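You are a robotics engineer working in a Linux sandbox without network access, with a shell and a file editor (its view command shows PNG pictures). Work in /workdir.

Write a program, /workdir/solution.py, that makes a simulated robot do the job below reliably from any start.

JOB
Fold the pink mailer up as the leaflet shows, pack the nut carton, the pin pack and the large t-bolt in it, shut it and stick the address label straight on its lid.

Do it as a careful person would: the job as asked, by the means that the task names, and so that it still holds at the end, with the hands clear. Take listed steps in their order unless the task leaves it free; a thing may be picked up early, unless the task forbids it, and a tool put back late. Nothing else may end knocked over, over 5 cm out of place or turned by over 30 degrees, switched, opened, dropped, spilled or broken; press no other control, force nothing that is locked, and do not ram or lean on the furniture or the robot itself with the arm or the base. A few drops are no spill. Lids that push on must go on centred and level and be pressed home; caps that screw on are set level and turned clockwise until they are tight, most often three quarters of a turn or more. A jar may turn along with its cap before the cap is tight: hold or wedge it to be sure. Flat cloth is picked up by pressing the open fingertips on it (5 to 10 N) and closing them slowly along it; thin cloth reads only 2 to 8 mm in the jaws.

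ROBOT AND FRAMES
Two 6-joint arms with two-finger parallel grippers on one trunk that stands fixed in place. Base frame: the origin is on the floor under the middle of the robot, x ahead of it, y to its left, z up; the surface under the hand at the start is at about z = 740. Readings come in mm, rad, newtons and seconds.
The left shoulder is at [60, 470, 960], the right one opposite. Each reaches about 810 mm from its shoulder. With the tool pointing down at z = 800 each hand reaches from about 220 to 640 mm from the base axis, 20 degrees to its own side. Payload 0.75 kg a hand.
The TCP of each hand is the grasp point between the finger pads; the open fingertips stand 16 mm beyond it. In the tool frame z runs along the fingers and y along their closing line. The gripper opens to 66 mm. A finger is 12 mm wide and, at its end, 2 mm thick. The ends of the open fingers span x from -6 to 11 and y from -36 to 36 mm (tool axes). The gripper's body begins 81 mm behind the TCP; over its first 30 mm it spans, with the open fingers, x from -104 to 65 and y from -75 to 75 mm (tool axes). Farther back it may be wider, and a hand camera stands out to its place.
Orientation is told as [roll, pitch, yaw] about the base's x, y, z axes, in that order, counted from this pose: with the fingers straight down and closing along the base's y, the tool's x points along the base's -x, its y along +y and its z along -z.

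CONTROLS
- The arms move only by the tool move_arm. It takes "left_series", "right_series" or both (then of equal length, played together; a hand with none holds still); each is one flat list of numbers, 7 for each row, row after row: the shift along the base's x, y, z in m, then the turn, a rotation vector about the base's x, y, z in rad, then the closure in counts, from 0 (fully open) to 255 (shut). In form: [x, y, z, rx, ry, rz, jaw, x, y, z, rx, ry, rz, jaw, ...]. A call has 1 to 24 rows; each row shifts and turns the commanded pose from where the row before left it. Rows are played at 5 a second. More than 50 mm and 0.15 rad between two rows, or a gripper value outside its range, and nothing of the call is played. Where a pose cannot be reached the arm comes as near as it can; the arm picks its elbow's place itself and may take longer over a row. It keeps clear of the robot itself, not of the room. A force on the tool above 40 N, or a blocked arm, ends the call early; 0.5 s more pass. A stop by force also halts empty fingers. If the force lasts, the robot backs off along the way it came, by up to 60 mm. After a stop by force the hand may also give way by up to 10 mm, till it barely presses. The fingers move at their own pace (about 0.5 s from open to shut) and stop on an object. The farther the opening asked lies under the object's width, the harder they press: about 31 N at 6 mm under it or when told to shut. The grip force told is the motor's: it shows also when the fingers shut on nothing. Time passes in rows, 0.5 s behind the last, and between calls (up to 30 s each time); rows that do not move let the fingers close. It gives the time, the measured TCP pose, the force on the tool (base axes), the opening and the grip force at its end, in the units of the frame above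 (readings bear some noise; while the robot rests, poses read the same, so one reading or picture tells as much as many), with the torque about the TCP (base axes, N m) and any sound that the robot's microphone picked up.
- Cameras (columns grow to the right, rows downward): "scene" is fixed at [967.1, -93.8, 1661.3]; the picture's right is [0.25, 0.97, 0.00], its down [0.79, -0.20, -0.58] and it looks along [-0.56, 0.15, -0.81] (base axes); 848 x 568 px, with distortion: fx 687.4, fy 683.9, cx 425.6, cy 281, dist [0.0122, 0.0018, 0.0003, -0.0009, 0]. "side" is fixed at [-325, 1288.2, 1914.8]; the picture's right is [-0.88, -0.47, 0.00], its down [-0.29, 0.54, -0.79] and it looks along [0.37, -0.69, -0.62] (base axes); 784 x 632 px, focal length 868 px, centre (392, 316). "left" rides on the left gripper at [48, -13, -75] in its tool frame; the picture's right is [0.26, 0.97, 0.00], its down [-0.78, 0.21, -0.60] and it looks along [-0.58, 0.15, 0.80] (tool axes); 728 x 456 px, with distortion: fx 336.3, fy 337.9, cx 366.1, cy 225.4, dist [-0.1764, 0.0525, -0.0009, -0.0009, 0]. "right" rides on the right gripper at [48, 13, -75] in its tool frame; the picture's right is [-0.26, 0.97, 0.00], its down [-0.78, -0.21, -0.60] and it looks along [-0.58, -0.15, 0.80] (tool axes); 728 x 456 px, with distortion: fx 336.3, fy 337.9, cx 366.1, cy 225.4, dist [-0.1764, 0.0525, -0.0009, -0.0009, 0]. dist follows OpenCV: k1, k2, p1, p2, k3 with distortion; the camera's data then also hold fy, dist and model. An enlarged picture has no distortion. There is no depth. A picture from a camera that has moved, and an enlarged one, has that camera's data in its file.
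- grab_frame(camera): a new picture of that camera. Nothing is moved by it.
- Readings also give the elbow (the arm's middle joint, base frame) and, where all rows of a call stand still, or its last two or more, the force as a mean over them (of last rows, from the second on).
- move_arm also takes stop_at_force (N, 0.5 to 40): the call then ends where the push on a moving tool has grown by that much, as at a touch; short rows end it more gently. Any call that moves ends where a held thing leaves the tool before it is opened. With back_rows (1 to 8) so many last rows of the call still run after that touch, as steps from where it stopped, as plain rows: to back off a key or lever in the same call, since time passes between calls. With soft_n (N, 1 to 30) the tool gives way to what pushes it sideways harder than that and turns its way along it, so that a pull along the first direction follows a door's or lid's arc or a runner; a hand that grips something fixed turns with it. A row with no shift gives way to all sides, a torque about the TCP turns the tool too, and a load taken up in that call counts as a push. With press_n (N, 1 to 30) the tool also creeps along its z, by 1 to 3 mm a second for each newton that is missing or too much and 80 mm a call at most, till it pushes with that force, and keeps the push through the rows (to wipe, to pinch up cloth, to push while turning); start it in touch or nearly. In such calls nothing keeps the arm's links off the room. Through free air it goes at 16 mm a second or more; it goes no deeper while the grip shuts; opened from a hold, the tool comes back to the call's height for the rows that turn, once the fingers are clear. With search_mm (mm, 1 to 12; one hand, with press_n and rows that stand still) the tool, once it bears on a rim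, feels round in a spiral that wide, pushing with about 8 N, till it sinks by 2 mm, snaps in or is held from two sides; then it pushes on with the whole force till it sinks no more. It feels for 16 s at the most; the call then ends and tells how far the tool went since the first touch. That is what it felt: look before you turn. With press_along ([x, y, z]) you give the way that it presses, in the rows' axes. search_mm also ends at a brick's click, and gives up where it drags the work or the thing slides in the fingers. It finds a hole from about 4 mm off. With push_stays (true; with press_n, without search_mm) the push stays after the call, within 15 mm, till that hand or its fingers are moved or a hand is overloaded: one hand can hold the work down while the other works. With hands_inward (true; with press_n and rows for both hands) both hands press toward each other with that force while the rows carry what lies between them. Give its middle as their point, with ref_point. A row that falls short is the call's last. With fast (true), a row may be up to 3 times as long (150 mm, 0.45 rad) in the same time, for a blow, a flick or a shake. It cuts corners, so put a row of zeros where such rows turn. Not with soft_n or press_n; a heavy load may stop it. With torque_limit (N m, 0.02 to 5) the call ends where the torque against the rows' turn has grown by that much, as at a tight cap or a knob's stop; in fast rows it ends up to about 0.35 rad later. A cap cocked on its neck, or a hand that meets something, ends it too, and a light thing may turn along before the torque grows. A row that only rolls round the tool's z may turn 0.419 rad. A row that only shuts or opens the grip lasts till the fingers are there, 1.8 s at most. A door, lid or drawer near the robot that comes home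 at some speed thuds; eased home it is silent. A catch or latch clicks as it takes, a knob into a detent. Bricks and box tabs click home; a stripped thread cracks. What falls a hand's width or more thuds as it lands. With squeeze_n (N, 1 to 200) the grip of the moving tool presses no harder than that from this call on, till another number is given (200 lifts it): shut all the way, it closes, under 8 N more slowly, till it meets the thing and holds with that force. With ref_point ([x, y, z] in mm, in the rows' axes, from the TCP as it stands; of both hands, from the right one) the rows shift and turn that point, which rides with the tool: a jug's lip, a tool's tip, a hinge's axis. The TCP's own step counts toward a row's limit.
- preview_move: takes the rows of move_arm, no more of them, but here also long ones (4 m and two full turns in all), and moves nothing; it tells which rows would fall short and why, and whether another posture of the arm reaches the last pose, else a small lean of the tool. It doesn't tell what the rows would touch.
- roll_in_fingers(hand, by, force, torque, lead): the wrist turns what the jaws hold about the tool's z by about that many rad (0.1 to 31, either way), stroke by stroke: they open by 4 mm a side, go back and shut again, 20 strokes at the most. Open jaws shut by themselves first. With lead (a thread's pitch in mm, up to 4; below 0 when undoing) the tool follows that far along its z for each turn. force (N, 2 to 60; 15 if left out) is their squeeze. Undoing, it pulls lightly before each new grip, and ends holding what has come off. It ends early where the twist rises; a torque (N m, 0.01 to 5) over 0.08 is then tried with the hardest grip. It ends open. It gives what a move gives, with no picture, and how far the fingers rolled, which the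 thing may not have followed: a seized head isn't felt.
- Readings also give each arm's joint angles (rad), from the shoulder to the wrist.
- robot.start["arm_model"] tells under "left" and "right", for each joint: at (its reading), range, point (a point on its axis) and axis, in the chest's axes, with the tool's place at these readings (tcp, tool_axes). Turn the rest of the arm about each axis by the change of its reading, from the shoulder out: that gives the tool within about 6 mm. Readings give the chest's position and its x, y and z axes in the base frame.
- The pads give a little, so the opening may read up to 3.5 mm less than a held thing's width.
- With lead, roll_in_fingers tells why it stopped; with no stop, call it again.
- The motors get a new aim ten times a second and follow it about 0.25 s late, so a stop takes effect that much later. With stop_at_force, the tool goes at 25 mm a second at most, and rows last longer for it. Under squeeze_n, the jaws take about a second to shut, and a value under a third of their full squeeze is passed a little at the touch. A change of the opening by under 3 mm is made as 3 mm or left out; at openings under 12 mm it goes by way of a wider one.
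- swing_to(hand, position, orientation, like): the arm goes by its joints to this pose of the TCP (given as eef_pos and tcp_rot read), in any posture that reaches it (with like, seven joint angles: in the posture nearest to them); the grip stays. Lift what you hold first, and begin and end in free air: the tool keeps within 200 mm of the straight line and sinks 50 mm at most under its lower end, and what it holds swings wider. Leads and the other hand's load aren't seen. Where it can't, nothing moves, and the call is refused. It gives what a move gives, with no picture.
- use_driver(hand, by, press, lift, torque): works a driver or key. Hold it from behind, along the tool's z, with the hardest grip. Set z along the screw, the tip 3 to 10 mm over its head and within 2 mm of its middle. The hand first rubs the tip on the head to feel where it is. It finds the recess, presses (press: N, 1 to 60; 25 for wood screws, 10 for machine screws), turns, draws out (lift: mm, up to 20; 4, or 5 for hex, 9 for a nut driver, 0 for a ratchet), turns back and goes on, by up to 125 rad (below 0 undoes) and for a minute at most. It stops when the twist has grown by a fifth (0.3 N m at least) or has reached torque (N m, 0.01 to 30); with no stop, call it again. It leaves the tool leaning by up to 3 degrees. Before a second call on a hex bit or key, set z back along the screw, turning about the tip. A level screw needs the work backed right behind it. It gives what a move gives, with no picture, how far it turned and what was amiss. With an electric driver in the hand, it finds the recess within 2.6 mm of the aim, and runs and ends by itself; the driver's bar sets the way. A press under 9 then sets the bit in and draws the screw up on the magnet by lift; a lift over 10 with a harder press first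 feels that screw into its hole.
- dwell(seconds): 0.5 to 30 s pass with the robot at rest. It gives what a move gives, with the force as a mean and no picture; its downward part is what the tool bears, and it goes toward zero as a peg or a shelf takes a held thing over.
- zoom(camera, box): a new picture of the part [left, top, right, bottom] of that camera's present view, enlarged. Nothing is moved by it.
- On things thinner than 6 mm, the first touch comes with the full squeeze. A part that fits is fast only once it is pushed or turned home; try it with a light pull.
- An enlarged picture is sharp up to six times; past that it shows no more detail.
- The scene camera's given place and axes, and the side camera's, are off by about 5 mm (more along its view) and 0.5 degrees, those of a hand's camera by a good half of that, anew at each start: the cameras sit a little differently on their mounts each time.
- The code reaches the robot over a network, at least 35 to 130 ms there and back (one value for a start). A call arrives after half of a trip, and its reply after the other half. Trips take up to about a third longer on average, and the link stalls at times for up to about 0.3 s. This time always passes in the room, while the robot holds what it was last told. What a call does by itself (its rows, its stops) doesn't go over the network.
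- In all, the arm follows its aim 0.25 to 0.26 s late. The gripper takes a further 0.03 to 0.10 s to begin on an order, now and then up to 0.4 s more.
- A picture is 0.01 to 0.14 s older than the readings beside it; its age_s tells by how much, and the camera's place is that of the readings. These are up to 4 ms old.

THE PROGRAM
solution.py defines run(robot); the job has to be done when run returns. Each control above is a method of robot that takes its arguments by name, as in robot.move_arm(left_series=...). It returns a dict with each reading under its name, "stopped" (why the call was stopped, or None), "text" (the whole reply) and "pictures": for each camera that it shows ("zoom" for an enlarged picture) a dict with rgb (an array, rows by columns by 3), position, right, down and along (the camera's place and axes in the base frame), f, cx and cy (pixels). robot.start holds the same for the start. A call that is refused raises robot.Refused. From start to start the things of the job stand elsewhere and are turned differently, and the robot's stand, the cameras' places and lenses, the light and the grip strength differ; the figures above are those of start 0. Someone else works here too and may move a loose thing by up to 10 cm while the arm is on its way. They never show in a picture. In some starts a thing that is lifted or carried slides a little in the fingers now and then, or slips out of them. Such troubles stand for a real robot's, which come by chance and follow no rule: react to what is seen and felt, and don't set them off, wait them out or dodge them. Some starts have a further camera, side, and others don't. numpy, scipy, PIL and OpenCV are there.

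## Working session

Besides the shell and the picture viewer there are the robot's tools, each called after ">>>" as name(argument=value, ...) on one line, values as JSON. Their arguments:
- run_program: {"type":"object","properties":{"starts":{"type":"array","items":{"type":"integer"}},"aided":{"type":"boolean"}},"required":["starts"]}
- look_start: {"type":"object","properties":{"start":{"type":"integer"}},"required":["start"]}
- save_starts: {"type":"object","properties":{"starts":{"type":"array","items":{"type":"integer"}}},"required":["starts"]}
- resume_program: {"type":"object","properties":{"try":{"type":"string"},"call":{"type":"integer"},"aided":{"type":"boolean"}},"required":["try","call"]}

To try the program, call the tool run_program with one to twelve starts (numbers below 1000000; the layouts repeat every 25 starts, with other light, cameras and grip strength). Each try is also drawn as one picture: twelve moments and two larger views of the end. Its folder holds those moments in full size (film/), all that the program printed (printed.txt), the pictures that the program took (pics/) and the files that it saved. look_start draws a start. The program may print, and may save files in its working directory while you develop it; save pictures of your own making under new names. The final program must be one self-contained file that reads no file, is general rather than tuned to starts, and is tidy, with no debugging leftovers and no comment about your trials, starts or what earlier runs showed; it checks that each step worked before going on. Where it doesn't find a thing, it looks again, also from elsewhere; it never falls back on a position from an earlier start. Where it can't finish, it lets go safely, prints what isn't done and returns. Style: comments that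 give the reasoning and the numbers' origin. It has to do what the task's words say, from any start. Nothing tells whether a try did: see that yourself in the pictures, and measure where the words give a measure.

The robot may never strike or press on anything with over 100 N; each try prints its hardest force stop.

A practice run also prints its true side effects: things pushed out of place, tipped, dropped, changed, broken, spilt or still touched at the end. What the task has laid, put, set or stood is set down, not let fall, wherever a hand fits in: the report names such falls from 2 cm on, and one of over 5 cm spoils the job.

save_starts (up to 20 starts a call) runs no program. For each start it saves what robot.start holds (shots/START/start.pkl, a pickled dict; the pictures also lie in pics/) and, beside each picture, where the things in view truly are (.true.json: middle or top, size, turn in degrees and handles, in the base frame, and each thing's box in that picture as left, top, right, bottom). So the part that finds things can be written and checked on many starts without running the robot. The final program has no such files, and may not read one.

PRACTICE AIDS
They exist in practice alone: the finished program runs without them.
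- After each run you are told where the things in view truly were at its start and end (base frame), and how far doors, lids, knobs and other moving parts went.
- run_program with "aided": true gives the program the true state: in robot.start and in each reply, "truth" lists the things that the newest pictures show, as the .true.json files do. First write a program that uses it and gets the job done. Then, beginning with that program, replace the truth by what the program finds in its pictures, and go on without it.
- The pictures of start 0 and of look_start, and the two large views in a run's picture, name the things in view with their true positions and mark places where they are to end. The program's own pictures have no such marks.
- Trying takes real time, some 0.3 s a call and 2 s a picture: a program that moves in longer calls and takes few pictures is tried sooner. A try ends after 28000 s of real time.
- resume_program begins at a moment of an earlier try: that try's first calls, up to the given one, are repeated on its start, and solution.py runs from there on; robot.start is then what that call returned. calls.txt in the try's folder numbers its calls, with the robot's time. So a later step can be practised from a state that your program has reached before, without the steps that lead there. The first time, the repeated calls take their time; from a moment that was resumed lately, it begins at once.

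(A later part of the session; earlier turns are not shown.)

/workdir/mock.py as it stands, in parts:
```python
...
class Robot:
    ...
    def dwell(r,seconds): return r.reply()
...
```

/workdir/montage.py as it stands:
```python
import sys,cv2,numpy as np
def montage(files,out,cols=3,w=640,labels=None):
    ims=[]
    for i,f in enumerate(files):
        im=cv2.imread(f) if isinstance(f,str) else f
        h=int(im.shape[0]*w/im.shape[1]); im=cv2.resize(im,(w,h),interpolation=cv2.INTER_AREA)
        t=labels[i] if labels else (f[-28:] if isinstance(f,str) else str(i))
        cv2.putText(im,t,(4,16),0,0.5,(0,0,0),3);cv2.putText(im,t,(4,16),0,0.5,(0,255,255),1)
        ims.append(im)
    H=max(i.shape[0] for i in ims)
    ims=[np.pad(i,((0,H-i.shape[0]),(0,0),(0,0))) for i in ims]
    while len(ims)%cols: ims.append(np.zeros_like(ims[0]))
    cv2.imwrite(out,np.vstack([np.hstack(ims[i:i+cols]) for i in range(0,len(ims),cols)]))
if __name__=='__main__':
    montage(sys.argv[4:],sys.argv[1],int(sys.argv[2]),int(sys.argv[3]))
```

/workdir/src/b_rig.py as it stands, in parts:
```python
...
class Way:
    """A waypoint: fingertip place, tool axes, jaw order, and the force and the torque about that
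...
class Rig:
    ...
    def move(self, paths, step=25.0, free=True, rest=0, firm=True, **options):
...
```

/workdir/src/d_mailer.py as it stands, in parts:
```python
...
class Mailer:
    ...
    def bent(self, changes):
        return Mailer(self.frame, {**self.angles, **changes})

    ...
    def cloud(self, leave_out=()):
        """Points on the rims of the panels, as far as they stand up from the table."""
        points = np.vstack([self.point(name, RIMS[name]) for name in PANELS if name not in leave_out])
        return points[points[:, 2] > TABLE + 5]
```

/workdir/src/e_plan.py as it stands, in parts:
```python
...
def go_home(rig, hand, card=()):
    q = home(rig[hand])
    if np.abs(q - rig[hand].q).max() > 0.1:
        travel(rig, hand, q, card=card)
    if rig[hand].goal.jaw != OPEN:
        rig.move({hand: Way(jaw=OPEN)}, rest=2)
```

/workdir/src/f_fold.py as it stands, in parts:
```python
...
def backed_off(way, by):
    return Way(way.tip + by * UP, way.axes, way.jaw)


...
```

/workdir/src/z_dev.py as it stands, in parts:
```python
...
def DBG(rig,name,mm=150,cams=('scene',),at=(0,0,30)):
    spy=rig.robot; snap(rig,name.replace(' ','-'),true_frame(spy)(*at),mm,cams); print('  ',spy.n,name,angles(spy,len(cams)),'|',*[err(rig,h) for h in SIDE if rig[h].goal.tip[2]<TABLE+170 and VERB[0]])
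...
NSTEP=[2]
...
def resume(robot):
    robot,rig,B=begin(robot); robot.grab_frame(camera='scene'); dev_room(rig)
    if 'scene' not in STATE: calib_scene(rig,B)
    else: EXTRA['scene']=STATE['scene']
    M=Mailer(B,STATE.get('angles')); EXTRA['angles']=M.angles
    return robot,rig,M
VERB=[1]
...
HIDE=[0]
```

```bash
cd /workdir; cat src/g_pack.py src/z_dev.py; cat e28.py; cat build.sh
```

```text
# ---------------------------------------------------------------------------------------------
# Packing and shutting.
# ---------------------------------------------------------------------------------------------
class Item:
    """size: length, width, height; the grip is `balance` from the middle, where the item is `waist` wide."""

    def __init__(self, name, size, waist, balance, squeeze, place):
        self.name, self.size, self.waist, self.balance, self.squeeze, self.place = name, vec(*size), waist, balance, squeeze, place
        half = self.size / 2
        self.rims = block_rims((-half[0], -half[1], 0), (half[0], half[1], self.size[2]), 15)


ITEMS = [Item('nut carton', (78, 30, 17), 30, 0, 8, 0), Item('pin pack', (70, 20, 18), 20, 3, 8, -39),
         Item('large t-bolt', (90, 34, 16), 16, 9, 25, 40)]


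def best_hand(rig, options, stroke, card, what, limit=8.0):
    plans = {hand: choose(rig, hand, options, stroke, card, limit=limit) for hand in SIDE}
    hand = min(SIDE, key=lambda h: plans[h].cost if plans[h] else np.inf)
    if not plans[hand]:
        raise Trouble(f'the hands cannot get at the {what}')
    print('plan', what, hand, np.round(np.hstack(plans[hand].option), 2).tolist(), round(plans[hand].cost, 2))
    return hand, plans[hand]


def pack(rig, mailer, item, lies):
    """Takes an item from where it lies (a frame at the middle of its foot) into the box."""
    def grip(frame, swing, opening):
        axes = axes_across(frame.way(0, 1, 0), *swing)
        return Way(frame(item.balance, 0, 3 + 5.5 * abs(axes[2, 0])), axes, jaw_for(item.waist + opening))

    def ways(option):
        swing, spin = option
        goal = Frame(*mailer.frame(3, item.place, 0)[:2], mailer.frame.yaw + spin, TABLE + CARD)
        return grip(lies, swing, 22), grip(goal, swing, 6)

    def stroke(option):
        take, put = ways(option)
        return [backed_off(take, 45), take, backed_off(take, 65), backed_off(put, 80), backed_off(put, 40), put]

    card = mailer.cloud()
    hand, plan = best_hand(rig, [(cost, (swing, spin)) for cost, swing in swings(0.6, 0.1) for spin in (0, np.pi)],
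                           stroke, card, item.name)
    arm, (take, put) = rig[hand], ways(plan.option)
    go_home(rig, other_hand(hand), card)
    travel(rig, hand, plan.poses[0].q, take.jaw, card)
    rig.move({hand: backed_off(take, 20)}, step=15, squeeze_n=item.squeeze)
    rig.settle([hand], 1.2, 2)
    rig.move({hand: [take] + [Way(jaw=SHUT)] * 8}, step=8, free=False)
    print('   gripped', err(rig, hand))
    arm.load = (lies(item.rims) - take.tip) @ take.axes
    rig.move({hand: [Way(take.tip + by * UP) for by in (10, 65)]}, step=14)
    travel(rig, hand, plan.poses[3].q, card=card)
    rig.settle([hand], 1.5, 2)
    DBG(rig, 'over', cams=('scene', hand))
    rig.move({hand: Way(put.tip + 8 * UP)}, step=14)
    rig.settle([hand], 1.5, 1)
    rig.move({hand: [Way(put.tip - 0.5 * UP)] * 2 + [Way(jaw=put.jaw)] * 6}, step=3, free=False)
    arm.load = np.zeros((0, 3))
    DBG(rig, 'put', cams=('scene', hand))
    rig.move({hand: backed_off(put, 80)}, step=14)


class LidPinch(Pinch):
    """Holds the upright lid from the side, across the crease of a wing."""
    force = 6

    def __init__(self, mailer, side):
        super().__init__(mailer, 'lid', [(u, 58 * SIDE[side]) for u in (172, 160)], 36, [side + ' wing', 'back'])
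        self.outward = mailer.frame.way(0, SIDE[side], 0)

    def options(self):
        return [(0.15 * i + (abs(lean) - 1.1) ** 2, (spot, (lean, flip))) for i, spot in enumerate(self.spots)
                for lean in (-1.5, -1.3, -1.1, -0.9, 0.9, 1.1, 1.3, 1.5) for flip in (1, -1)]

    def stroke(self, hand, option):
        way = super().stroke(hand, option)[-1]
        return [Way(way.tip + by * self.outward, way.axes, way.jaw) for by in (85, 55, 25, 0)]

    def release(self, rig, hand):
        let_go(rig, hand, self.opening, 85 * self.outward)


def wall_pinch(mailer, side):
    """A hold on a finished side wall."""
    s = SIDE[side]
    return Pinch(mailer, side + ' outer', [(u, s * (85.5 + 32)) for u in (-25, -10, -35)], 26,
                 [side + part for part in (' top', ' inner', ' front ear', ' back ear')], mailer.frame(-10, 55 * s, 0))


class Ledge(Press):
    """Holds the box by pressing on the top of a side wall, leaning outward to let the wing pass."""
    force = 16

    def __init__(self, mailer, side):
        super().__init__(mailer, (-30, -10, 10))
        self.touched = [side + part for part in (' outer', ' top', ' inner', ' front ear', ' back ear')] + ['front']

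    def options(self):
        return [(0.1 * i + (lean - 0.6) ** 2 + swing ** 2, (u, lean, swing, flip)) for i, u in enumerate(self.spots)
                for lean in (0.5, 0.65, 0.8, 0.95) for swing in (-0.3, 0, 0.3) for flip in (1, -1)]

    def stroke(self, hand, option):
        u, lean, swing, flip = option
        s, frame = SIDE[hand], self.mailer.frame
        axes = axes_across(frame.way(0, s * np.cos(lean), -np.sin(lean)), swing, flip)
        way = finger_way(frame(u, 82.7 * s, 60), axes, 0, 0)
        return [backed_off(way, 40), way]


def fold_on_lid(rig, hand, mailer, name, places, radius, hold, end, seconds):
    """Folds the flap or a wing of the upright lid. Both fingers start behind it; the front one takes
    it round, and the back one stays behind the lid to squeeze against."""
    _, point, out, _ = PANELS[name]
    axes = mailer.placing('lid')[0]
    outward, inward, start = axes @ vec(*out, 0), axes[:, 2], mailer.angles[name]

    def ways(option):
        place, swing, flip = option
        origin = mailer.point('lid', flat(place))
        tool = tool_axes(-turn(swing * inward) @ outward, flip * inward)

        def way(angle, clear=0.0):
            ray, back = (outward * np.cos(rad(a)) + inward * np.sin(rad(a)) for a in (angle, angle - 90))
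            tip = origin + radius * ray + (np.interp(angle, (60, 120), (2.5, CARD / 2)) + clear) * back
            opening = max((tip - origin) @ inward, 0) + np.interp(angle, (90, 130, 175), (20, 4, CARD / 2))
            return Way(tip - inward * opening / 2, tool, jaw_for(opening))

        near, left = way(start, 10), way(0.5 * end, 12)
        enter = [Way(near.tip + 45 * outward, tool, near.jaw), near]
        leave = [way(a, 2) for a in np.linspace(end, 0.6 * end, 4)] + [left, Way(left.tip + 40 * outward, tool, left.jaw)]
        return enter, [way(a) for a in np.linspace(start, end, 13)], leave

    def stroke(option):
        enter, fold, leave = ways(option)
        return [enter[0], *fold[::3], leave[-1]]

    options = [(0.15 * i + swing ** 2, (place, swing, flip)) for i, place in enumerate(places)
               for swing in np.arange(-0.8, 0.81, 0.2) for flip in (1, -1)]
    enter, fold, leave = ways(with_holder(rig, hand, mailer, name, options, stroke, hold, (0, 90), ['lid']))
    rig.move({hand: enter[1]}, step=15, squeeze_n=15)
    rig.settle([hand], 2, 1)
    STEP(rig, hand, fold + [Way()] * int(2 + 5 * seconds), name, step=12, free=False)
    rig.move({hand: leave}, step=16, free=False)
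    hold.release(rig, other_hand(hand))


def shut_lid(rig, hand, mailer):
    """The back finger lowers the lid while the front one bends the flap in till it is past the front wall."""
    lid, flap = mailer.angles['lid'], mailer.angles['flap']

    def ways(option):
        v, (sideways, flip) = option

        def on_lid(angle, reach):
            return mailer.bent({'lid': angle}).point('lid', (111.5 + reach, v, 0))

        def against(angle):
            return 2.5 * mailer.bent({'lid': angle}).placing('lid')[0][:, 2]

        def lowering(angle, reach, tilt, opening=66, push=0):
            closing = mailer.frame.way(np.cos(rad(tilt)), 0, np.sin(rad(tilt)))
            return finger_way(on_lid(angle, reach), axes_across(closing, sideways, flip), flip, opening,
                              push=against(angle) - push * UP)

        def tucking(angle, bend, reach):
            on_flap = mailer.bent({'lid': angle, 'flap': bend}).point('flap', (215.5 + 33, v, 0))
            return pair_way(on_lid(angle, reach), on_flap, sideways, flip, push=against(angle))

        tuck = [lowering(a, 88, max(a, 0) / 4) for a in np.linspace(min(lid, 30) - 5, 42, 6)] + [lowering(50, 78, 18)]
        tuck += [tucking(*at) for at in ((52, flap - 12, 74), (54, 112, 72), (58, 113, 72), (63, 112, 70), (68, 109, 68))]
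        tuck[0].push = np.zeros(3)
        press = [lowering(70, 70, 22, 56), lowering(77, 78, 12), lowering(84, 86, 4), lowering(90, 90, 2),
                 lowering(90, 90, 2, push=8)]
        return tuck, press

    def stroke(option):
        tuck, press = ways(option)
        return [backed_off(tuck[0], 50), *tuck[::2], press[-1], backed_off(press[-1], 40)]

    options = [(abs(v) / 100 + 2 * cost, (v, swing)) for v in (-45, -25, 0, 25, 45) for cost, swing in swings(0.6)]
    hold = Ledge(mailer, other_hand(hand))
    tuck, press = ways(with_holder(rig, hand, mailer, 'lid', options, stroke, hold, (0, 30, 60), list(PANELS)[1:]))
    rig.move({hand: tuck[0]}, step=15, squeeze_n=8)
    STEP(rig, hand, tuck[1:6], 'lower', n=1, step=10, free=False)
    STEP(rig, hand, tuck[6:], 'tuck', n=6, step=10, free=False)
    STEP(rig, hand, press, 'press', n=5, step=8, free=False)
    rig.robot.dwell(seconds=5)
    rig.move({hand: backed_off(press[-2], 40)}, step=8)
    DBG(rig, 'off')
    hold.release(rig, other_hand(hand))

import pickle, time, copy
np.set_printoptions(precision=1, suppress=True, linewidth=170)
class Spy:
    """dev wrapper: counts calls, keeps pictures, prints events"""
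    def __init__(s, robot):
        s._r=robot; s.start=robot.start; s.Refused=robot.Refused; s.n=0; s.log=[]; s.truth={}; s.t=0; s.tag=''; s.quiet=False
        s._truth(robot.start)
    def _truth(s,r):
        for t in r.get('truth') or []: s.truth[t['name'].replace('pink mailer ','')]=dict(t,call=s.n)
    def __getattr__(s,name):
        f=getattr(s._r,name)
        def g(**k):
            r=f(**k); s.n+=1; s._truth(r); s.t=r.get('time_s',s.t); s.last=r
            for l in r['text'].split('\n'):
                if any(x in l for x in('short','stopped','sound','hear','click','thud','slip','left the')) and name!='preview_move' and not s.start.get('mock'): print('   ! call',s.n,l[:150])
            return r
        return g
def dev_state(rig,**more):
    return dict(arms={h:{k:(dict(v.__dict__) if isinstance(v,Way) else v) for k,v in a.__dict__.items() if k!='eye'} for h,a in rig.arms.items()},**more)
def checkpoint(rig,name,**more):
    spy=rig.robot; print('== checkpoint',name,'call',spy.n,'t',spy.t)
    pickle.dump(dev_state(rig,n=spy.n,v=1,**more),open('cp_%s.pkl'%name,'wb'))
def restore(rig,st):
    for h,d in st['arms'].items():
        for k,v in d.items():
            if k=='goal': w=Way(); w.__dict__.update(v); v=w
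            if k!='lookout': setattr(rig[h],k,v)
    rig.robot.n=st['n']
    for a in rig.arms.values(): a.goal.tip=a.pose(a.aim-a.drag*a.play)[0] if st.get('v',0)==0 else a.goal.tip
def true_frame(spy):
    m=spy.truth['pink mailer']; return Frame(*m['centre'][:2],rad(m['yaw']+90))
def err(rig,h):
    a=rig[h]; p,R=a.pose(); return '%s dP %s dR %.1f F %s op %.1f'%(h[0],p-a.goal.tip,np.degrees(np.linalg.norm(turn_of(R@a.goal.axes.T))),a.force,a.opening)
def snap(rig,name,point,mm=130,cams=('scene',)):
    if rig.robot.start.get('mock'): return
    spy=rig.robot
    for cam in cams:
        if cam in SIDE: rgb=spy.grab_frame(camera=cam)['pictures'][cam]['rgb']
        else:
            c=Camera(CAMS[cam]); u=c.project(point); h=mm*c.focal[0]/((point-c.place)@c.axes[:,2]); H,W=c.rgb.shape[:2]; w=h*W/H
            l=np.clip(u[0]-w,0,W-2*w);t=np.clip(u[1]-h,0,H-2*h)
            rgb=spy.zoom(camera=cam,box=[int(x) for x in(l,t,l+2*w,t+2*h)])['pictures']['zoom']['rgb']
        cv2.imwrite('s_%03d_%s_%s.jpg'%(spy.n,name,cam),rgb[...,::-1])
CAMS={}
def angles(spy,fresh=3):
    ab=lambda n:n.replace('right ','R').replace('left ','L').replace(' wall','').replace('wall ','').replace('front','F').replace('back','B').replace(' ear','ear').replace('lid wing','wing')
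    m=spy.truth['pink mailer']
    return 'box %s yaw %d tilt %s | '%(m['centre'],m['yaw']+90,m['tilt'])+' '.join('%s=%d'%(ab(n),t['now']) for n,t in sorted(spy.truth.items()) if 'now' in t and t['call']>spy.n-fresh and abs(t['now'])>1.5 and not (HIDE[0] and abs(t['now']-90)<2.6 and not any(x in n for x in('lid','flap'))))
def leaning(hand,tip,lean,swing=0.,roll=0.):
    d=tip-shoulder(hand)
    return about_z(np.arctan2(d[1],d[0]))@about_x(swing)@about_y(-lean)@DOWN_TOOL@about_z(roll)
def begin(robot):
    robot=Spy(robot); rig=Rig(robot); restore(rig,STATE); CAMS.update(STATE['cams'])
    return robot,rig,Frame(*STATE['B'])

STATES={}; EXTRA={}
_move=Rig.move
def _logged(rig,*a,**k):
    STATES[rig.robot.n]=pickle.dumps(dev_state(rig,n=rig.robot.n,v=1,**{**{k:v for k,v in (STATE or {}).items() if k in('B','cams')},**EXTRA})); STATES['rig']=rig
    return _move(rig,*a,**k)
Rig.move=_logged
def dev(f):
    def run(robot):
        try: f(robot)
        finally:
            rig=STATES.pop('rig',None)
            if rig:
                STATES[rig.robot.n]=pickle.dumps(dev_state(rig,n=rig.robot.n,v=1,**{**{k:v for k,v in (STATE or {}).items() if k in('B','cams')},**EXTRA}))
                pickle.dump(STATES,open('states.pkl','wb')); print('last call',rig.robot.n)
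    return run

TN={'front':'front wall','back':'back wall','lid':'lid','flap':'tuck flap'}
for _s in SIDE: TN.update({_s+' front ear':_s+' front ear',_s+' back ear':_s+' back ear',_s+' outer':_s+' outer wall',_s+' top':_s+' wall top',_s+' inner':_s+' inner wall',_s+' wing':_s+' lid wing'})
def true_mailer(spy,old=None):
    A=dict(old.angles) if old else dict.fromkeys(PANELS,0.)
    for k,n in TN.items():
        if n in spy.truth: A[k]=spy.truth[n]['now']
    m=spy.truth['pink mailer']; return Mailer(Frame(*m['centre'][:2],rad(m['yaw']+90)),A)
def DBG(rig,name,mm=150,cams=('scene',),at=(0,0,30)):
    spy=rig.robot; snap(rig,name.replace(' ','-'),true_frame(spy)(*at),mm,cams); print('  ',spy.n,name,angles(spy,len(cams)),'|',*[err(rig,h) for h in SIDE if rig[h].goal.tip[2]<TABLE+170 and VERB[0]])
def dev_room(rig):
    T=rig.robot.truth; pts=[PLATE]
    if 'address label' in T:
        t=T['address label']; F=Frame(*t['centre'][:2],rad(t['yaw'])); pts.append(F(block_rims((-60,-40,0),(60,102,76),15)))
    rig.room=np.vstack(pts)

def calib_scene(rig,B):
    if rig.robot.start.get('mock'): return
    c=rig.look('scene'); f=camera_from_blank(c,B)[0]; EXTRA['scene']=(f.place-c.place,f.axes@c.axes.T)
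def scene_cam(rig,point=None,mm=260):
    spy=rig.robot; d,R=EXTRA.get('scene') or STATE['scene']; EXTRA['scene']=(d,R)
    if point is None: c=rig.look('scene')
    else:
        c=Camera(CAMS['scene']); u=c.project(point); h=mm*c.focal[0]/((point-c.place)@c.axes[:,2]); H,W=c.rgb.shape[:2]; w=h*W/H
        l=np.clip(u[0]-w,0,W-2*w);t=np.clip(u[1]-h,0,H-2*h)
        c=Camera(spy.zoom(camera='scene',box=[int(x) for x in(l,t,l+2*w,t+2*h)])['pictures']['zoom'])
    return c.at(c.place+d,R@c.axes)
def survey_flat(rig,B,name='sv'):
    if rig.robot.start.get('mock'): return B
    cam=scene_cam(rig,B(50,0,0),200); pink,light=pinkness(cam.rgb); x=vec(*B.origin[:2],B.yaw)
    cv2.imwrite('s_%03d_%s.jpg'%(rig.robot.n,name),cam.rgb[...,::-1])
    for reach in(24,12,6,3):
        F=Frame(*x); P=F(OUTLINE+CARD*UP); ok=cam.shows(P); p,px,n=find_edges(cam,pink,light,P[ok],F.way(OUTWARD)[ok],reach); L=F.local(p)
        f=least_squares(lambda x:((cam.project(Frame(*x)(L))-px)*n).sum(1),x,loss='cauchy',f_scale=max(reach/6,.5),x_scale=[1,1,.01]); x=f.x
    print('   survey',x[:2],'%.2f'%np.degrees(x[2]),'hits',(abs(f.fun)<1).sum(),'|',angles(rig.robot,1)); EXTRA['B']=tuple(x); return Frame(*x)

NSTEP=[2]
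def STEP(rig,hand,ways,name,n=None,**k):
    """dev: play the ways in parts, with a picture and the true angles after each"""
    for part in np.array_split(np.arange(len(ways)),n or NSTEP[0]):
        rig.move({hand:[ways[i] for i in part]},**k); DBG(rig,name)
def refresh(rig,M,name='sv',home=True):
    if home:
        for h in SIDE: go_home(rig,h,M.cloud())
    B=survey_flat(rig,M.frame,name)
    if rig.robot.start.get('mock'): return M
    all_truth(rig)
    M=Mailer(B,true_mailer(rig.robot,M).angles); EXTRA['angles']=M.angles
    if home and KEEP[0]:
        pts=np.vstack([M.cloud(),M.point('base',RIMS['base'])]); cams=[rig.look_at(h,pts) for h in SIDE]
        for h,c in zip(SIDE,cams): cv2.imwrite('h_%03d_%s.jpg'%(rig.robot.n,h),c.rgb[...,::-1])
        pickle.dump(dict(cams=[(c.picture,c.place,c.axes) for c in cams],B=(*B.origin[:2],B.yaw),angles=M.angles),open('view_%03d.pkl'%rig.robot.n,'wb'))
    return M
KEEP=[1]
def resume(robot):
    robot,rig,B=begin(robot); robot.grab_frame(camera='scene'); dev_room(rig)
    if 'scene' not in STATE: calib_scene(rig,B)
    else: EXTRA['scene']=STATE['scene']
    M=Mailer(B,STATE.get('angles')); EXTRA['angles']=M.angles
    return robot,rig,M
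VERB=[1]
def all_truth(rig):
    """dev: zoom on parts so that the truth lists every panel"""
    spy=rig.robot; B=true_frame(spy)
    for p in((-60,0,30),(150,0,30)):
        c=Camera(CAMS['scene']); u=c.project(B(*p)); H,W=c.rgb.shape[:2]
        spy.zoom(camera='scene',box=[int(x) for x in np.clip((u[0]-75,u[1]-50,u[0]+75,u[1]+50),0,(W,H,W,H))])
_choices=choices
def choices(rig,hand,options,stroke,card=(),others=(),count=1,limit=6.0):
    r=_choices(rig,hand,options,stroke,card,others,count,limit)
    if (not r and len(options)<40 and WHY[0]) or WHY[0]>1:
        for c,o in options[:40]:
            W=stroke(o); f=follow(rig[hand],W)
            if f is None: print('  why',hand,np.round(np.hstack(o),2).tolist(),'no reach',[(lambda q:None if q is None else int(np.argmax((q<JOINT_MIN+.08)|(q>JOINT_MAX-.08))) if ((q<JOINT_MIN+.08)|(q>JOINT_MAX-.08)).any() else '.')(rig[hand].joints_for(w.tip,w.axes)) for w in W]); continue
            P=f[0]; I=lambda x:np.array(x).astype(int)
            print('  why',hand,np.round(np.hstack(o),2).tolist(),'post %.1f'%f[1],'table',int(min(p.points[36:,2].min() for p in P)-TABLE),'room',I([p.gap_to(rig.room) for p in P]).min(),'card',I([p.gap_to(card) for p in P]),'arm',I([min([p.gap_to_arm(x) for x in others] or [50]) for p in P]))
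    return r
WHY=[1]
def survey(rig,M,hands=SIDE):
    for h in hands: go_home(rig,h,M.cloud())
    if rig.robot.start.get('mock'): return M
    rig.robot.grab_frame(camera='scene'); all_truth(rig); T=true_mailer(rig.robot,M); B=T.frame; B=Frame(B.origin[0]-2,B.origin[1],B.yaw)
    if np.linalg.norm(B.origin-M.frame.origin)<1.6 and abs(B.yaw-M.frame.yaw)<.013: B=M.frame
    M=Mailer(B,T.angles); EXTRA['angles']=M.angles; EXTRA['B']=(*B.origin[:2],B.yaw); print('   seen',rig.robot.n,angles(rig.robot,3))
    if hands and KEEP[0]:
        pts=np.vstack([M.cloud(),M.point('base',RIMS['base'])]); cams=[rig.look_at(h,pts) for h in hands]
        for h,c in zip(hands,cams): cv2.imwrite('h_%03d_%s.jpg'%(rig.robot.n,h),c.rgb[...,::-1])
        pickle.dump(dict(cams=[(c.picture,c.place,c.axes) for c in cams],B=(*B.origin[:2],B.yaw),angles=M.angles),open('view_%03d.pkl'%rig.robot.n,'wb'))
    return M
def true_item(rig,item):
    t=rig.robot.truth[item.name]; yaw=rad(t['yaw']-90)
    return Frame(t['centre'][0]-1,t['centre'][1],yaw,t['foot_top_z'][0])
HIDE=[0]
HIDE[0]=1; NSTEP[0]=1; VERB[0]=1
def run(robot):
    robot,rig,M=resume(robot); mock=robot.start.get('mock')
    def after(guess,hands=SIDE):
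        nonlocal M
        M=survey(rig,M.bent(guess),hands); print('== call',robot.n,'t',robot.t,guess)
    fold_on_lid(rig,'left',M,'flap',[(215.5,v) for v in(30,45)],40,LidPinch(M,'right'),180,7); after({'flap':103})
    for h,s in SIDE.items():
        fold_on_lid(rig,h,M,h+' wing',[(u,77.5*s) for u in(150,158)],36,wall_pinch(M,other_hand(h)),175,0); after({h+' wing':92})
    shut_lid(rig,'right',M); after({'lid':90,'flap':90}); robot.dwell(seconds=20); DBG(rig,'shut')
#!/bin/bash
# build.sh exp.py [checkpoint.pkl | TRY CALL]
cd /workdir; cat src/[a-y]_*.py src/z_dev.py > solution.py
if [ -n "$3" ]; then python3 -c "
import base64,sys,pickle,glob
S=pickle.load(open(glob.glob('runs/$2*/states.pkl')[0],'rb'))
if $3 not in S: print('have',sorted(S),file=sys.stderr)
print('import base64\nSTATE=pickle.loads(base64.b64decode(%r))'%base64.b64encode(S[$3]))" >> solution.py
elif [ -n "$2" ]; then python3 -c "
import base64,sys,pickle
b=open('$2','rb').read();print('import base64\nSTATE=pickle.loads(base64.b64decode(%r))'%base64.b64encode(b));print('call',pickle.loads(b)['n'],file=sys.stderr)" >> solution.py; else echo "STATE=None" >> solution.py; fi
cat $1 >> solution.py; echo "run=dev(run)" >> solution.py; python3 -m py_compile solution.py
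```

View /workdir/runs/042_start0/film.png

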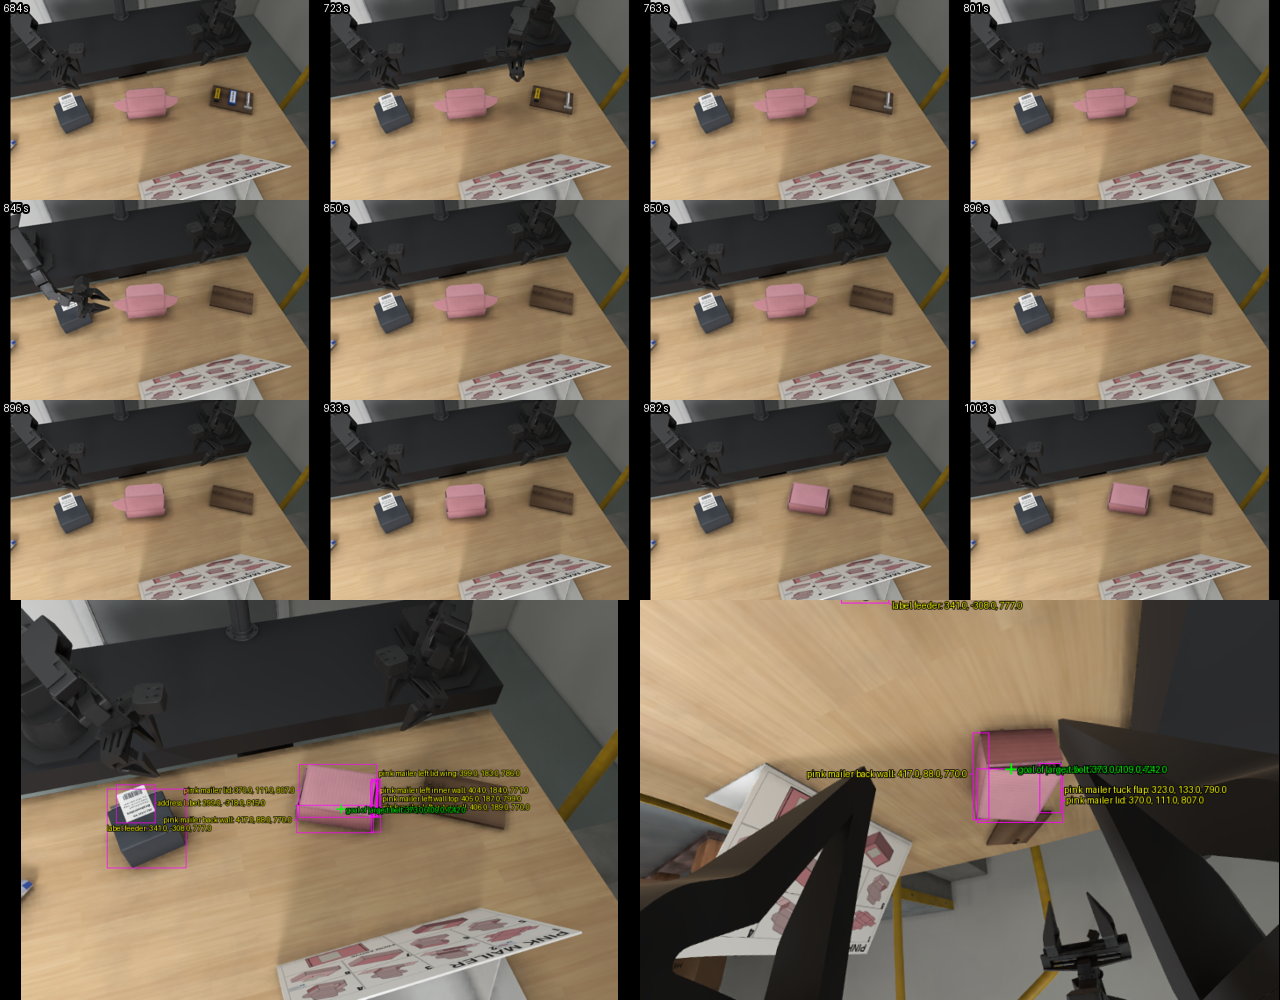

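```bash
cd /workdir; tail -22 runs/042_start0/printed.txt; python3 montage.py v/a.png 3 520 runs/042_start0/s_670_tuck_scene.jpg runs/042_start0/s_674_press_scene.jpg runs/042_start0/s_680_press_scene.jpg runs/042_start0/s_683_off_scene.jpg runs/042_start0/s_695_shut_scene.jpg runs/042_start0/h_693_left.jpg
```

```text
plan right wing ([150.0, -77.5, 0.6, 1.0], 0.55) ([-10.0, 117.5, -0.6, -1.0], 2.83)
   638 right wing box [362.0, 6.0, 741.0] yaw -9 tilt 0 | Lwing=87 lid=-2 Rwing=172 tuck flap=85 | l dP [-1.   1.  -2.9] dR 0.7 F [-1.4  1.8  3.4] op 5.5 r dP [ 0.6  0.2 -2.3] dR 0.1 F [-5.2 -3.9  2.4] op 5.8
   seen 648 box [364.0, 6.0, 741.0] yaw -9 tilt 0 | Lwing=87 Rwing=88 tuck flap=85
== call 650 t 933.0 {'right wing': 92}
plan lid ([0.0, -0.2, -1.0], 0.11) ([-30.0, 0.95, -0.3, 1.0], 0.62)
   658 lower box [364.0, 6.0, 741.0] yaw -9 tilt 0 | Lwing=88 lid=41 Rwing=88 tuck flap=85 | l dP [-2.  -1.6 -0.6] dR 0.7 F [-2.4  2.  17.9] op 0.0 r dP [-2.6 -0.7 -3.6] dR 0.7 F [ 5.   9.6 -0.1] op 66.0
   660 tuck box [364.0, 6.0, 741.0] yaw -9 tilt 0 | Lwing=88 lid=51 Rwing=88 tuck flap=85 | l dP [-2.2 -1.3 -0.8] dR 0.8 F [-1.9  2.2 18.8] op 0.0 r dP [-6.3  0.5 -3.9] dR 1.2 F [1.8 0.8 3.2] op 66.0
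   662 tuck box [364.0, 6.0, 741.0] yaw -9 tilt 0 | Lwing=88 lid=52 Rwing=88 tuck flap=85 | l dP [-2.2 -1.3 -0.8] dR 0.8 F [-3.3  2.1 19.2] op 0.0 r dP [-4.5  0.2 -2.1] dR 0.5 F [-4.8 -8.3  1.1] op 51.4
   664 tuck box [364.0, 6.0, 741.0] yaw -9 tilt 0 | Lwing=88 lid=57 Rwing=88 tuck flap=103 | l dP [-2.2 -1.3 -0.8] dR 0.8 F [-2.2  0.6 17.6] op 0.0 r dP [-9.1  1.4 -4. ] dR 1.2 F [ 3.2  8.6 -0.5] op 36.9
   666 tuck box [364.0, 6.0, 741.0] yaw -9 tilt 0 | Lwing=88 lid=60 Rwing=88 tuck flap=106 | l dP [-2.2 -1.3 -0.8] dR 0.8 F [-1.4  1.3 17.9] op 0.0 r dP [-7.7  0.7 -3.7] dR 1.3 F [0.2 0.8 4.3] op 36.9
   668 tuck box [364.0, 6.0, 741.0] yaw -9 tilt 0 | Lwing=88 lid=65 Rwing=88 tuck flap=107 | l dP [-2.2 -1.3 -0.8] dR 0.8 F [-2.6  0.8 18.7] op 0.0 r dP [-7.1  0.9 -3.7] dR 1.3 F [-0.8 -2.   3.1] op 37.5
   670 tuck box [364.0, 6.0, 741.0] yaw -9 tilt 0 | Lwing=88 lid=66 Rwing=88 tuck flap=106 | l dP [-2.4 -1.3 -0.7] dR 0.8 F [-1.7  2.8 18.7] op 0.0 r dP [-4.5  2.5  0.3] dR 1.2 F [ 1.2 -0.7  2.9] op 41.6
   672 press box [364.0, 6.0, 741.0] yaw -9 tilt 0 | Lwing=88 lid=68 Rwing=88 tuck flap=103 | l dP [-1.8 -1.6 -0.3] dR 0.9 F [-2.8  1.9 19.2] op 0.0 r dP [-0.  -4.2 -1.9] dR 0.7 F [-2.9 -8.5  2.4] op 55.9
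   674 press box [364.0, 6.0, 741.0] yaw -9 tilt 0 | Lwing=88 lid=75 Rwing=88 tuck flap=100 | l dP [-1.8 -1.6 -0.3] dR 0.9 F [-2.   2.1 18.4] op 0.0 r dP [ 0.9 -3.8 -2.2] dR 0.5 F [-3.6 -8.4  1.5] op 66.0
   676 press box [364.0, 6.0, 741.0] yaw -9 tilt 0 | Lwing=88 lid=82 Rwing=88 tuck flap=96 | l dP [-1.9 -1.4 -0.5] dR 0.9 F [-1.2  0.9 19.4] op 0.0 r dP [ 0.2 -4.2 -2.7] dR 0.4 F [-3.1 -7.9  1.5] op 66.0
   678 press box [364.0, 6.0, 741.0] yaw -9 tilt 0 | Lwing=88 lid=87 tuck flap=91 | l dP [-1.9 -1.4 -0.5] dR 0.9 F [-2.1  1.9 18. ] op 0.0 r dP [ 2.1 -4.4 -1.1] dR 0.8 F [-2.5 -5.7  2.8] op 66.0
   680 press box [364.0, 6.0, 741.0] yaw -9 tilt 0 | Lwing=88 lid=91 tuck flap=88 | l dP [-1.9 -1.4 -0.5] dR 0.9 F [-1.   1.2 18.4] op 0.0 r dP [ 0.1 -5.  -6.5] dR 0.9 F [ 0.5 -1.5  8. ] op 66.0
   683 off box [364.0, 6.0, 741.0] yaw -9 tilt 0 | Lwing=88 lid=90 tuck flap=88 | l dP [-1.9 -1.4 -0.5] dR 0.9 F [-2.   1.2 18.2] op 0.0 r dP [-1.  -1.5  0.1] dR 0.5 F [ 0.4 -0.4 -3.5] op 65.8
   seen 691 box [370.0, 111.0, 741.0] yaw -25 tilt 0 | Linner=97 Lwing=88 Ltop=82 lid=79 tuck flap=98
== call 693 t 982.0 {'lid': 90, 'flap': 90}
   695 shut box [370.0, 111.0, 741.0] yaw -25 tilt 0 | Linner=97 Lwing=88 Ltop=82 lid=79 tuck flap=98 |
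last call 695
```

View /workdir/v/a.png

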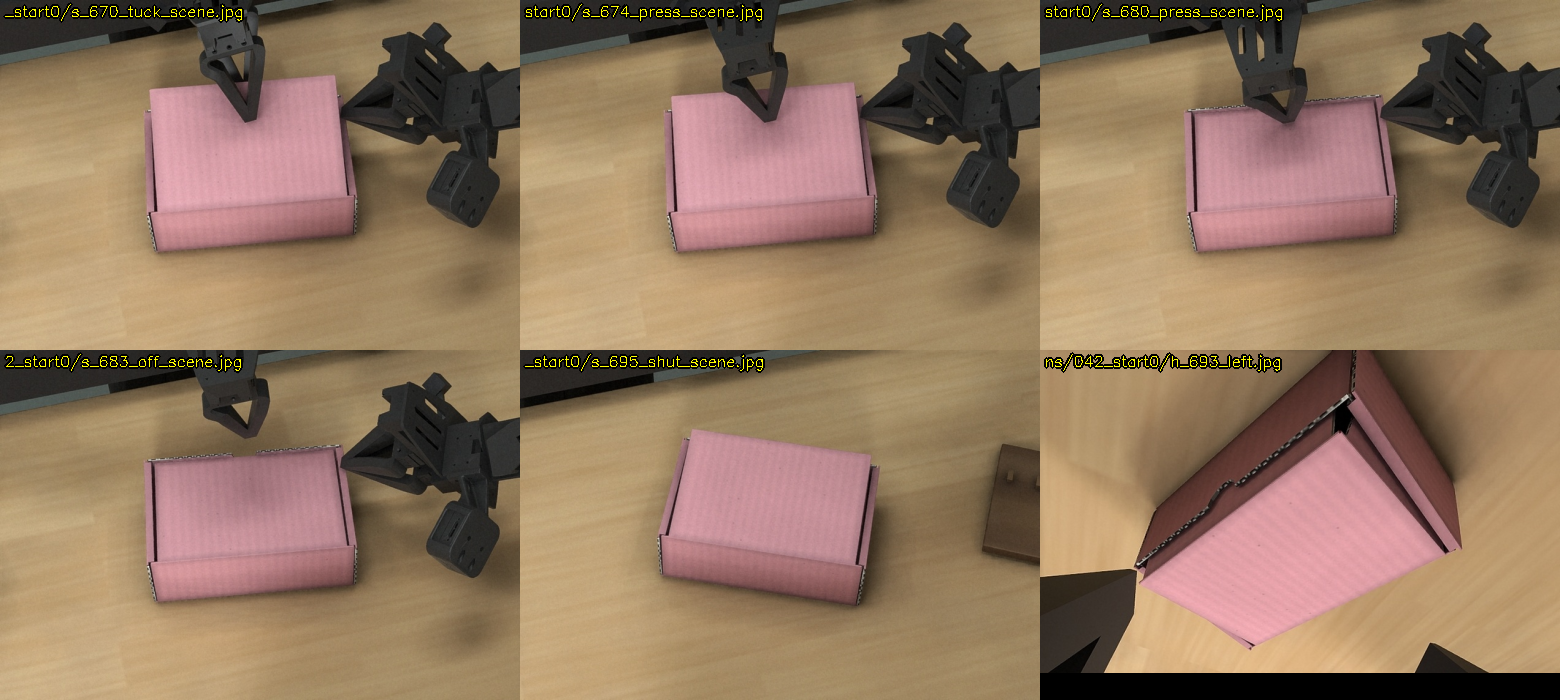

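```bash
cd /workdir; cat > e29.py <<'E'
HIDE[0]=0; NSTEP[0]=1; VERB[0]=1
def run(robot):
    robot,rig,M=resume(robot); mock=robot.start.get('mock')
    M=M.bent({'lid':90,'flap':90})
    hand='left'; way=rig[hand].goal
    DBG(rig,'r0',90,at=(-30,80,60))
    rig.move({hand: [Way(), backed_off(way, 8)]}, step=4, free=False)
    DBG(rig,'r1',90,at=(-30,80,60))
    rig.move({hand: backed_off(way, 20)})
    DBG(rig,'r2',90,at=(-30,80,60))
    rig.move({hand: backed_off(way, 40)})
    DBG(rig,'r3',90,at=(-30,80,60))
    robot.dwell(seconds=10)
    DBG(rig,'r4',90,at=(-30,80,60))
    mv=rig.move
    def m2(paths,**k):
        for h,p in paths.items():
            if isinstance(p,list) and len(p)>4:
                print([np.round(w.tip).tolist() for w in p])
                for part in (p[:3],p[3:6],p[6:]):
                    if part: mv({h:part},**k); DBG(rig,'tr',200)
            else: mv(paths,**k)
    rig.move=m2
    go_home(rig,'left',M.cloud()); DBG(rig,'h1')
    go_home(rig,'right',M.cloud()); DBG(rig,'h2')
E
./build.sh e29.py 042_start0 683
```

```text
(no output)
```

>>> resume_program(try="042_start0", call=683, aided=true)

```text
start 0: the program ran to its end; ended at 997 s after 25 calls; force stops 0; side effects: none; picture: runs/043_start0/film.png
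truly, at the start (base frame, mm): pink mailer middle [361.0, 2.0, 741.0], turned -93.0 degrees; nut carton middle [427.0, 401.0, 760.0], turned 60.0 degrees; pink mailer inside top [365.0, 2.0, 742.0], turned -93.0 degrees; pin pack middle [395.0, 338.0, 761.0], turned 60.0 degrees; large t-bolt middle [462.0, 461.0, 760.0], turned 60.0 degrees; address label middle [299.0, -318.0, 815.0], turned -76.0 degrees; pink mailer front wall middle [279.0, 7.0, 741.0], turned to 0.0 degrees (shut 90.0, open 0.0); pink mailer right outer wall middle [355.0, -112.0, 741.0], turned to -0.0 degrees (shut 90.0, open 0.0); pink mailer back wall middle [444.0, -2.0, 741.0], turned to -0.0 degrees (shut 90.0, open 0.0); pink mailer right front ear middle [275.0, -100.0, 741.0], turned to -0.0 degrees (shut 90.0, open 0.0); pink mailer right wall top middle [353.0, -144.0, 741.0], turned to 0.0 degrees (shut 90.0, open 0.0); pink mailer right back ear middle [436.0, -108.0, 741.0], turned to 0.0 degrees (shut 90.0, open 0.0); pink mailer right inner wall middle [352.0, -174.0, 741.0], turned to 0.0 degrees (shut 90.0, open 0.0); pink mailer left outer wall middle [367.0, 117.0, 741.0], turned to -0.0 degrees (shut 90.0, open 0.0); pink mailer left front ear middle [286.0, 113.0, 741.0], turned to -0.0 degrees (shut 90.0, open 0.0); pink mailer left back ear middle [447.0, 105.0, 741.0], turned to 0.0 degrees (shut 90.0, open 0.0)
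truly, at the end (base frame, mm): pink mailer middle [358.0, 25.0, 741.0], turned -96.0 degrees; nut carton middle [359.0, 25.0, 750.0], turned -101.0 degrees; pink mailer inside top [361.0, 25.0, 742.0], turned -96.0 degrees; pin pack middle [354.0, -10.0, 751.0], turned -101.0 degrees; large t-bolt middle [367.0, 64.0, 750.0], turned -100.0 degrees; address label middle [299.0, -318.0, 815.0], turned -76.0 degrees; label feeder middle [341.0, -308.0, 777.0], turned -76.0 degrees; pink mailer left wall top middle [366.0, 108.0, 799.0], turned to 90.0 degrees (shut 90.0, open 0.0); pink mailer left lid wing middle [361.0, 103.0, 787.0], turned to 88.7 degrees (shut 90.0, open 0.0); pink mailer left outer wall middle [366.0, 111.0, 770.0], turned to 89.6 degrees (shut 90.0, open 0.0); pink mailer left inner wall middle [366.0, 106.0, 770.0], turned to 89.3 degrees (shut 90.0, open 0.0); pink mailer left back ear middle [395.0, 105.0, 768.0], turned to 90.0 degrees (shut 90.0, open 0.0); pink mailer right wall top middle [349.0, -58.0, 799.0], turned to 89.0 degrees (shut 90.0, open 0.0); pink mailer right lid wing middle [345.0, -52.0, 787.0], turned to 87.9 degrees (shut 90.0, open 0.0); pink mailer lid middle [358.0, 25.0, 808.0], turned to 79.0 degrees (shut 90.0, open 0.0); pink mailer right outer wall middle [349.0, -61.0, 770.0], turned to 89.6 degrees (shut 90.0, open 0.0)
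truly, parts that move: pink mailer front wall turns from 90 (shut) to 0 (open) degrees: 0 at the start, 0 to 89.5 on the way, 89.2 at the end; pink mailer right outer wall turns from 90 (shut) to 0 (open) degrees: -0 at the start, -0 to 90 on the way, 89.6 at the end; pink mailer back wall turns from 90 (shut) to 0 (open) degrees: -0 at the start, -0 to 91.1 on the way, 91.1 at the end; pink mailer right front ear turns from 90 (shut) to 0 (open) degrees: -0 at the start, -0 to -0 on the way, -0 at the end; pink mailer right wall top turns from 90 (shut) to 0 (open) degrees: 0 at the start, 0 to 89.2 on the way, 89 at the end; pink mailer right back ear turns from 90 (shut) to 0 (open) degrees: 0 at the start, 0 to 89.5 on the way, 89.5 at the end; pink mailer right inner wall turns from 90 (shut) to 0 (open) degrees: 0 at the start, 0 to 91.4 on the way, 91.2 at the end; pink mailer left outer wall turns from 90 (shut) to 0 (open) degrees: -0 at the start, -0 to 90.4 on the way, 89.6 at the end
ilt 13 | F=89 LBear=89 LFear=89 Linner=88 Lwing=88 Louter=89 Ltop=91 lid=80 Rwing=88 tuck flap=97 | l dP [ 0.3  0.2 -1.7] dR 0.4 F [ 6.4 -3.6 -5.5] op 0.0 r dP [-1.7 -0.5  1. ] dR 0.4 F [ 1.1  0.1 -4.7] op 65.8
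[[340.0, 99.0, 858.0], [339.0, 104.0, 875.0], [337.0, 109.0, 891.0], [335.0, 117.0, 899.0], [332.0, 126.0, 908.0], [331.0, 135.0, 916.0], [329.0, 144.0, 923.0], [328.0, 154.0, 931.0], [327.0, 164.0, 939.0], [326.0, 174.0, 946.0], [325.0, 184.0, 954.0], [325.0, 194.0, 961.0], [325.0, 205.0, 969.0], [325.0, 216.0, 976.0], [325.0, 227.0, 984.0], [325.0, 238.0, 992.0], [325.0, 249.0, 1000.0], [328.0, 241.0, 975.0], [330.0, 235.0, 950.0]]
   695 tr box [358.0, 25.0, 741.0] yaw -6 tilt 0 | F=89 LFear=90 Linner=89 Lwing=88 Louter=89 Ltop=90 lid=79 Rwing=87 Rtop=89 tuck flap=98 | l dP [-0.5 -1.5  3.4] dR 0.3 F [ 5.6 -4.  -3.9] op 0.0 r dP [-0.3  1.7  6.2] dR 0.4 F [ 2.1  4.1 -2.1] op 65.8
   697 tr box [358.0, 25.0, 741.0] yaw -6 tilt 0 | F=89 LFear=90 Lwing=88 Ltop=90 lid=79 Rinner=91 Rwing=87 Router=89 Rtop=89 tuck flap=98 | r dP [-0.3  1.7  6.2] dR 0.4 F [ 1.1  2.8 -1.5] op 65.8
   699 tr box [358.0, 25.0, 741.0] yaw -6 tilt 0 | F=89 LFear=90 Lwing=88 Ltop=90 lid=79 Rinner=91 Rwing=87 Router=89 Rtop=89 tuck flap=98 | r dP [0.2 2.5 6.9] dR 0.6 F [ 2.1  3.6 -1.4] op 65.8
   701 h1 box [358.0, 25.0, 741.0] yaw -6 tilt 0 | F=89 LFear=90 Lwing=88 Ltop=90 lid=79 Rinner=91 Rwing=87 Router=89 Rtop=89 tuck flap=98 | r dP [0.2 2.5 6.9] dR 0.6 F [ 2.   3.8 -1.1] op 65.8
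[[305.0, 6.0, 852.0], [315.0, -11.0, 863.0], [323.0, -29.0, 874.0], [329.0, -46.0, 884.0], [335.0, -64.0, 893.0], [339.0, -82.0, 901.0], [343.0, -100.0, 910.0], [345.0, -118.0, 917.0], [346.0, -136.0, 924.0], [345.0, -154.0, 930.0], [344.0, -171.0, 935.0], [342.0, -188.0, 940.0], [339.0, -204.0, 944.0], [335.0, -220.0, 947.0], [330.0, -235.0, 950.0]]
   703 tr box [358.0, 25.0, 741.0] yaw -6 tilt 0 | B=91 F=89 Ltop=90 lid=79 RBear=89 Rinner=91 Rwing=87 Router=89 Rtop=89 tuck flap=98 | r dP [ 0.6 -0.1  0.6] dR 0.6 F [ 3.9  8.9 -0.3] op 65.8
   705 tr box [358.0, 25.0, 741.0] yaw -6 tilt 0 | B=91 F=89 Ltop=90 lid=79 RBear=89 Rinner=91 Rwing=87 Router=89 Rtop=89 tuck flap=98 | r dP [0.9 0.4 3.2] dR 0.3 F [ 4.4  6.4 -0.1] op 65.8
   707 tr box [358.0, 25.0, 741.0] yaw -6 tilt 0 | LBear=90 LFear=90 Linner=89 Lwing=88 Louter=89 Ltop=90 lid=79 Rwing=87 Rtop=89 |
   708 h2 box [358.0, 25.0, 741.0] yaw -6 tilt 0 | LBear=90 LFear=90 Linner=89 Lwing=88 Louter=89 Ltop=90 lid=79 Rwing=87 Rtop=89 |
last call 708
```

```bash
cd /workdir; head -8 runs/043_start0/printed.txt | cut -c1-330; python3 montage.py v/a.png 3 520 $(ls runs/043_start0/s_*_r?_scene.jpg)
```

```text
   685 r0 box [364.0, 6.0, 741.0] yaw -9 tilt 0 | F=89 LBear=90 LFear=90 Linner=88 Lwing=88 Louter=90 Ltop=92 lid=90 Rtop=89 tuck flap=89 | l dP [-1.9 -1.4 -0.5] dR 0.9 F [-2.   1.2 18.2] op 0.0 r dP [-1.  -1.5  0.1] dR 0.5 F [ 0.4 -0.4 -3.5] op 65.8
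   687 r1 box [362.0, 9.0, 743.0] yaw -9 tilt 1 | F=89 LBear=89 LFear=89 Linner=88 Lwing=88 Louter=89 Ltop=92 lid=85 Rtop=89 tuck flap=93 | l dP [-4.7  1.3 -4.4] dR 0.8 F [ 6.  -3.8 -7.3] op 0.0 r dP [-0.7 -0.9  0.7] dR 0.4 F [-0.4 -0.3 -3.8] op 65.8
   689 r2 box [364.0, 13.0, 749.0] yaw -9 tilt 6 | F=89 LBear=89 LFear=89 Linner=88 Lwing=88 Louter=89 Ltop=91 lid=80 Rwing=88 tuck flap=97 | l dP [-2.4  0.4 -3.3] dR 0.9 F [-1.2  0.4 -6.3] op 0.0 r dP [-1.7 -0.5  1. ] dR 0.4 F [-0.4 -0.8 -3.3] op 65.8
   691 r3 box [364.0, 21.0, 762.0] yaw -8 tilt 12 | F=89 LBear=89 LFear=89 Linner=88 Lwing=88 Louter=89 Ltop=91 lid=80 Rwing=88 tuck flap=97 | l dP [ 0.3  0.2 -1.7] dR 0.4 F [ 6.4 -3.6 -5.5] op 0.0 r dP [-1.7 -0.5  1. ] dR 0.4 F [ 1.1  0.1 -4.7] op 65.8
   693 r4 box [363.0, 22.0, 763.0] yaw -8 tilt 13 | F=89 LBear=89 LFear=89 Linner=88 Lwing=88 Louter=89 Ltop=91 lid=80 Rwing=88 tuck flap=97 | l dP [ 0.3  0.2 -1.7] dR 0.4 F [ 6.4 -3.6 -5.5] op 0.0 r dP [-1.7 -0.5  1. ] dR 0.4 F [ 1.1  0.1 -4.7] op 65.8
[[340.0, 99.0, 858.0], [339.0, 104.0, 875.0], [337.0, 109.0, 891.0], [335.0, 117.0, 899.0], [332.0, 126.0, 908.0], [331.0, 135.0, 916.0], [329.0, 144.0, 923.0], [328.0, 154.0, 931.0], [327.0, 164.0, 939.0], [326.0, 174.0, 946.0], [325.0, 184.0, 954.0], [325.0, 194.0, 961.0], [325.0, 205.0, 969.0], [325.0, 216.0, 976.0], [325.0, 
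   695 tr box [358.0, 25.0, 741.0] yaw -6 tilt 0 | F=89 LFear=90 Linner=89 Lwing=88 Louter=89 Ltop=90 lid=79 Rwing=87 Rtop=89 tuck flap=98 | l dP [-0.5 -1.5  3.4] dR 0.3 F [ 5.6 -4.  -3.9] op 0.0 r dP [-0.3  1.7  6.2] dR 0.4 F [ 2.1  4.1 -2.1] op 65.8
   697 tr box [358.0, 25.0, 741.0] yaw -6 tilt 0 | F=89 LFear=90 Lwing=88 Ltop=90 lid=79 Rinner=91 Rwing=87 Router=89 Rtop=89 tuck flap=98 | r dP [-0.3  1.7  6.2] dR 0.4 F [ 1.1  2.8 -1.5] op 65.8
```

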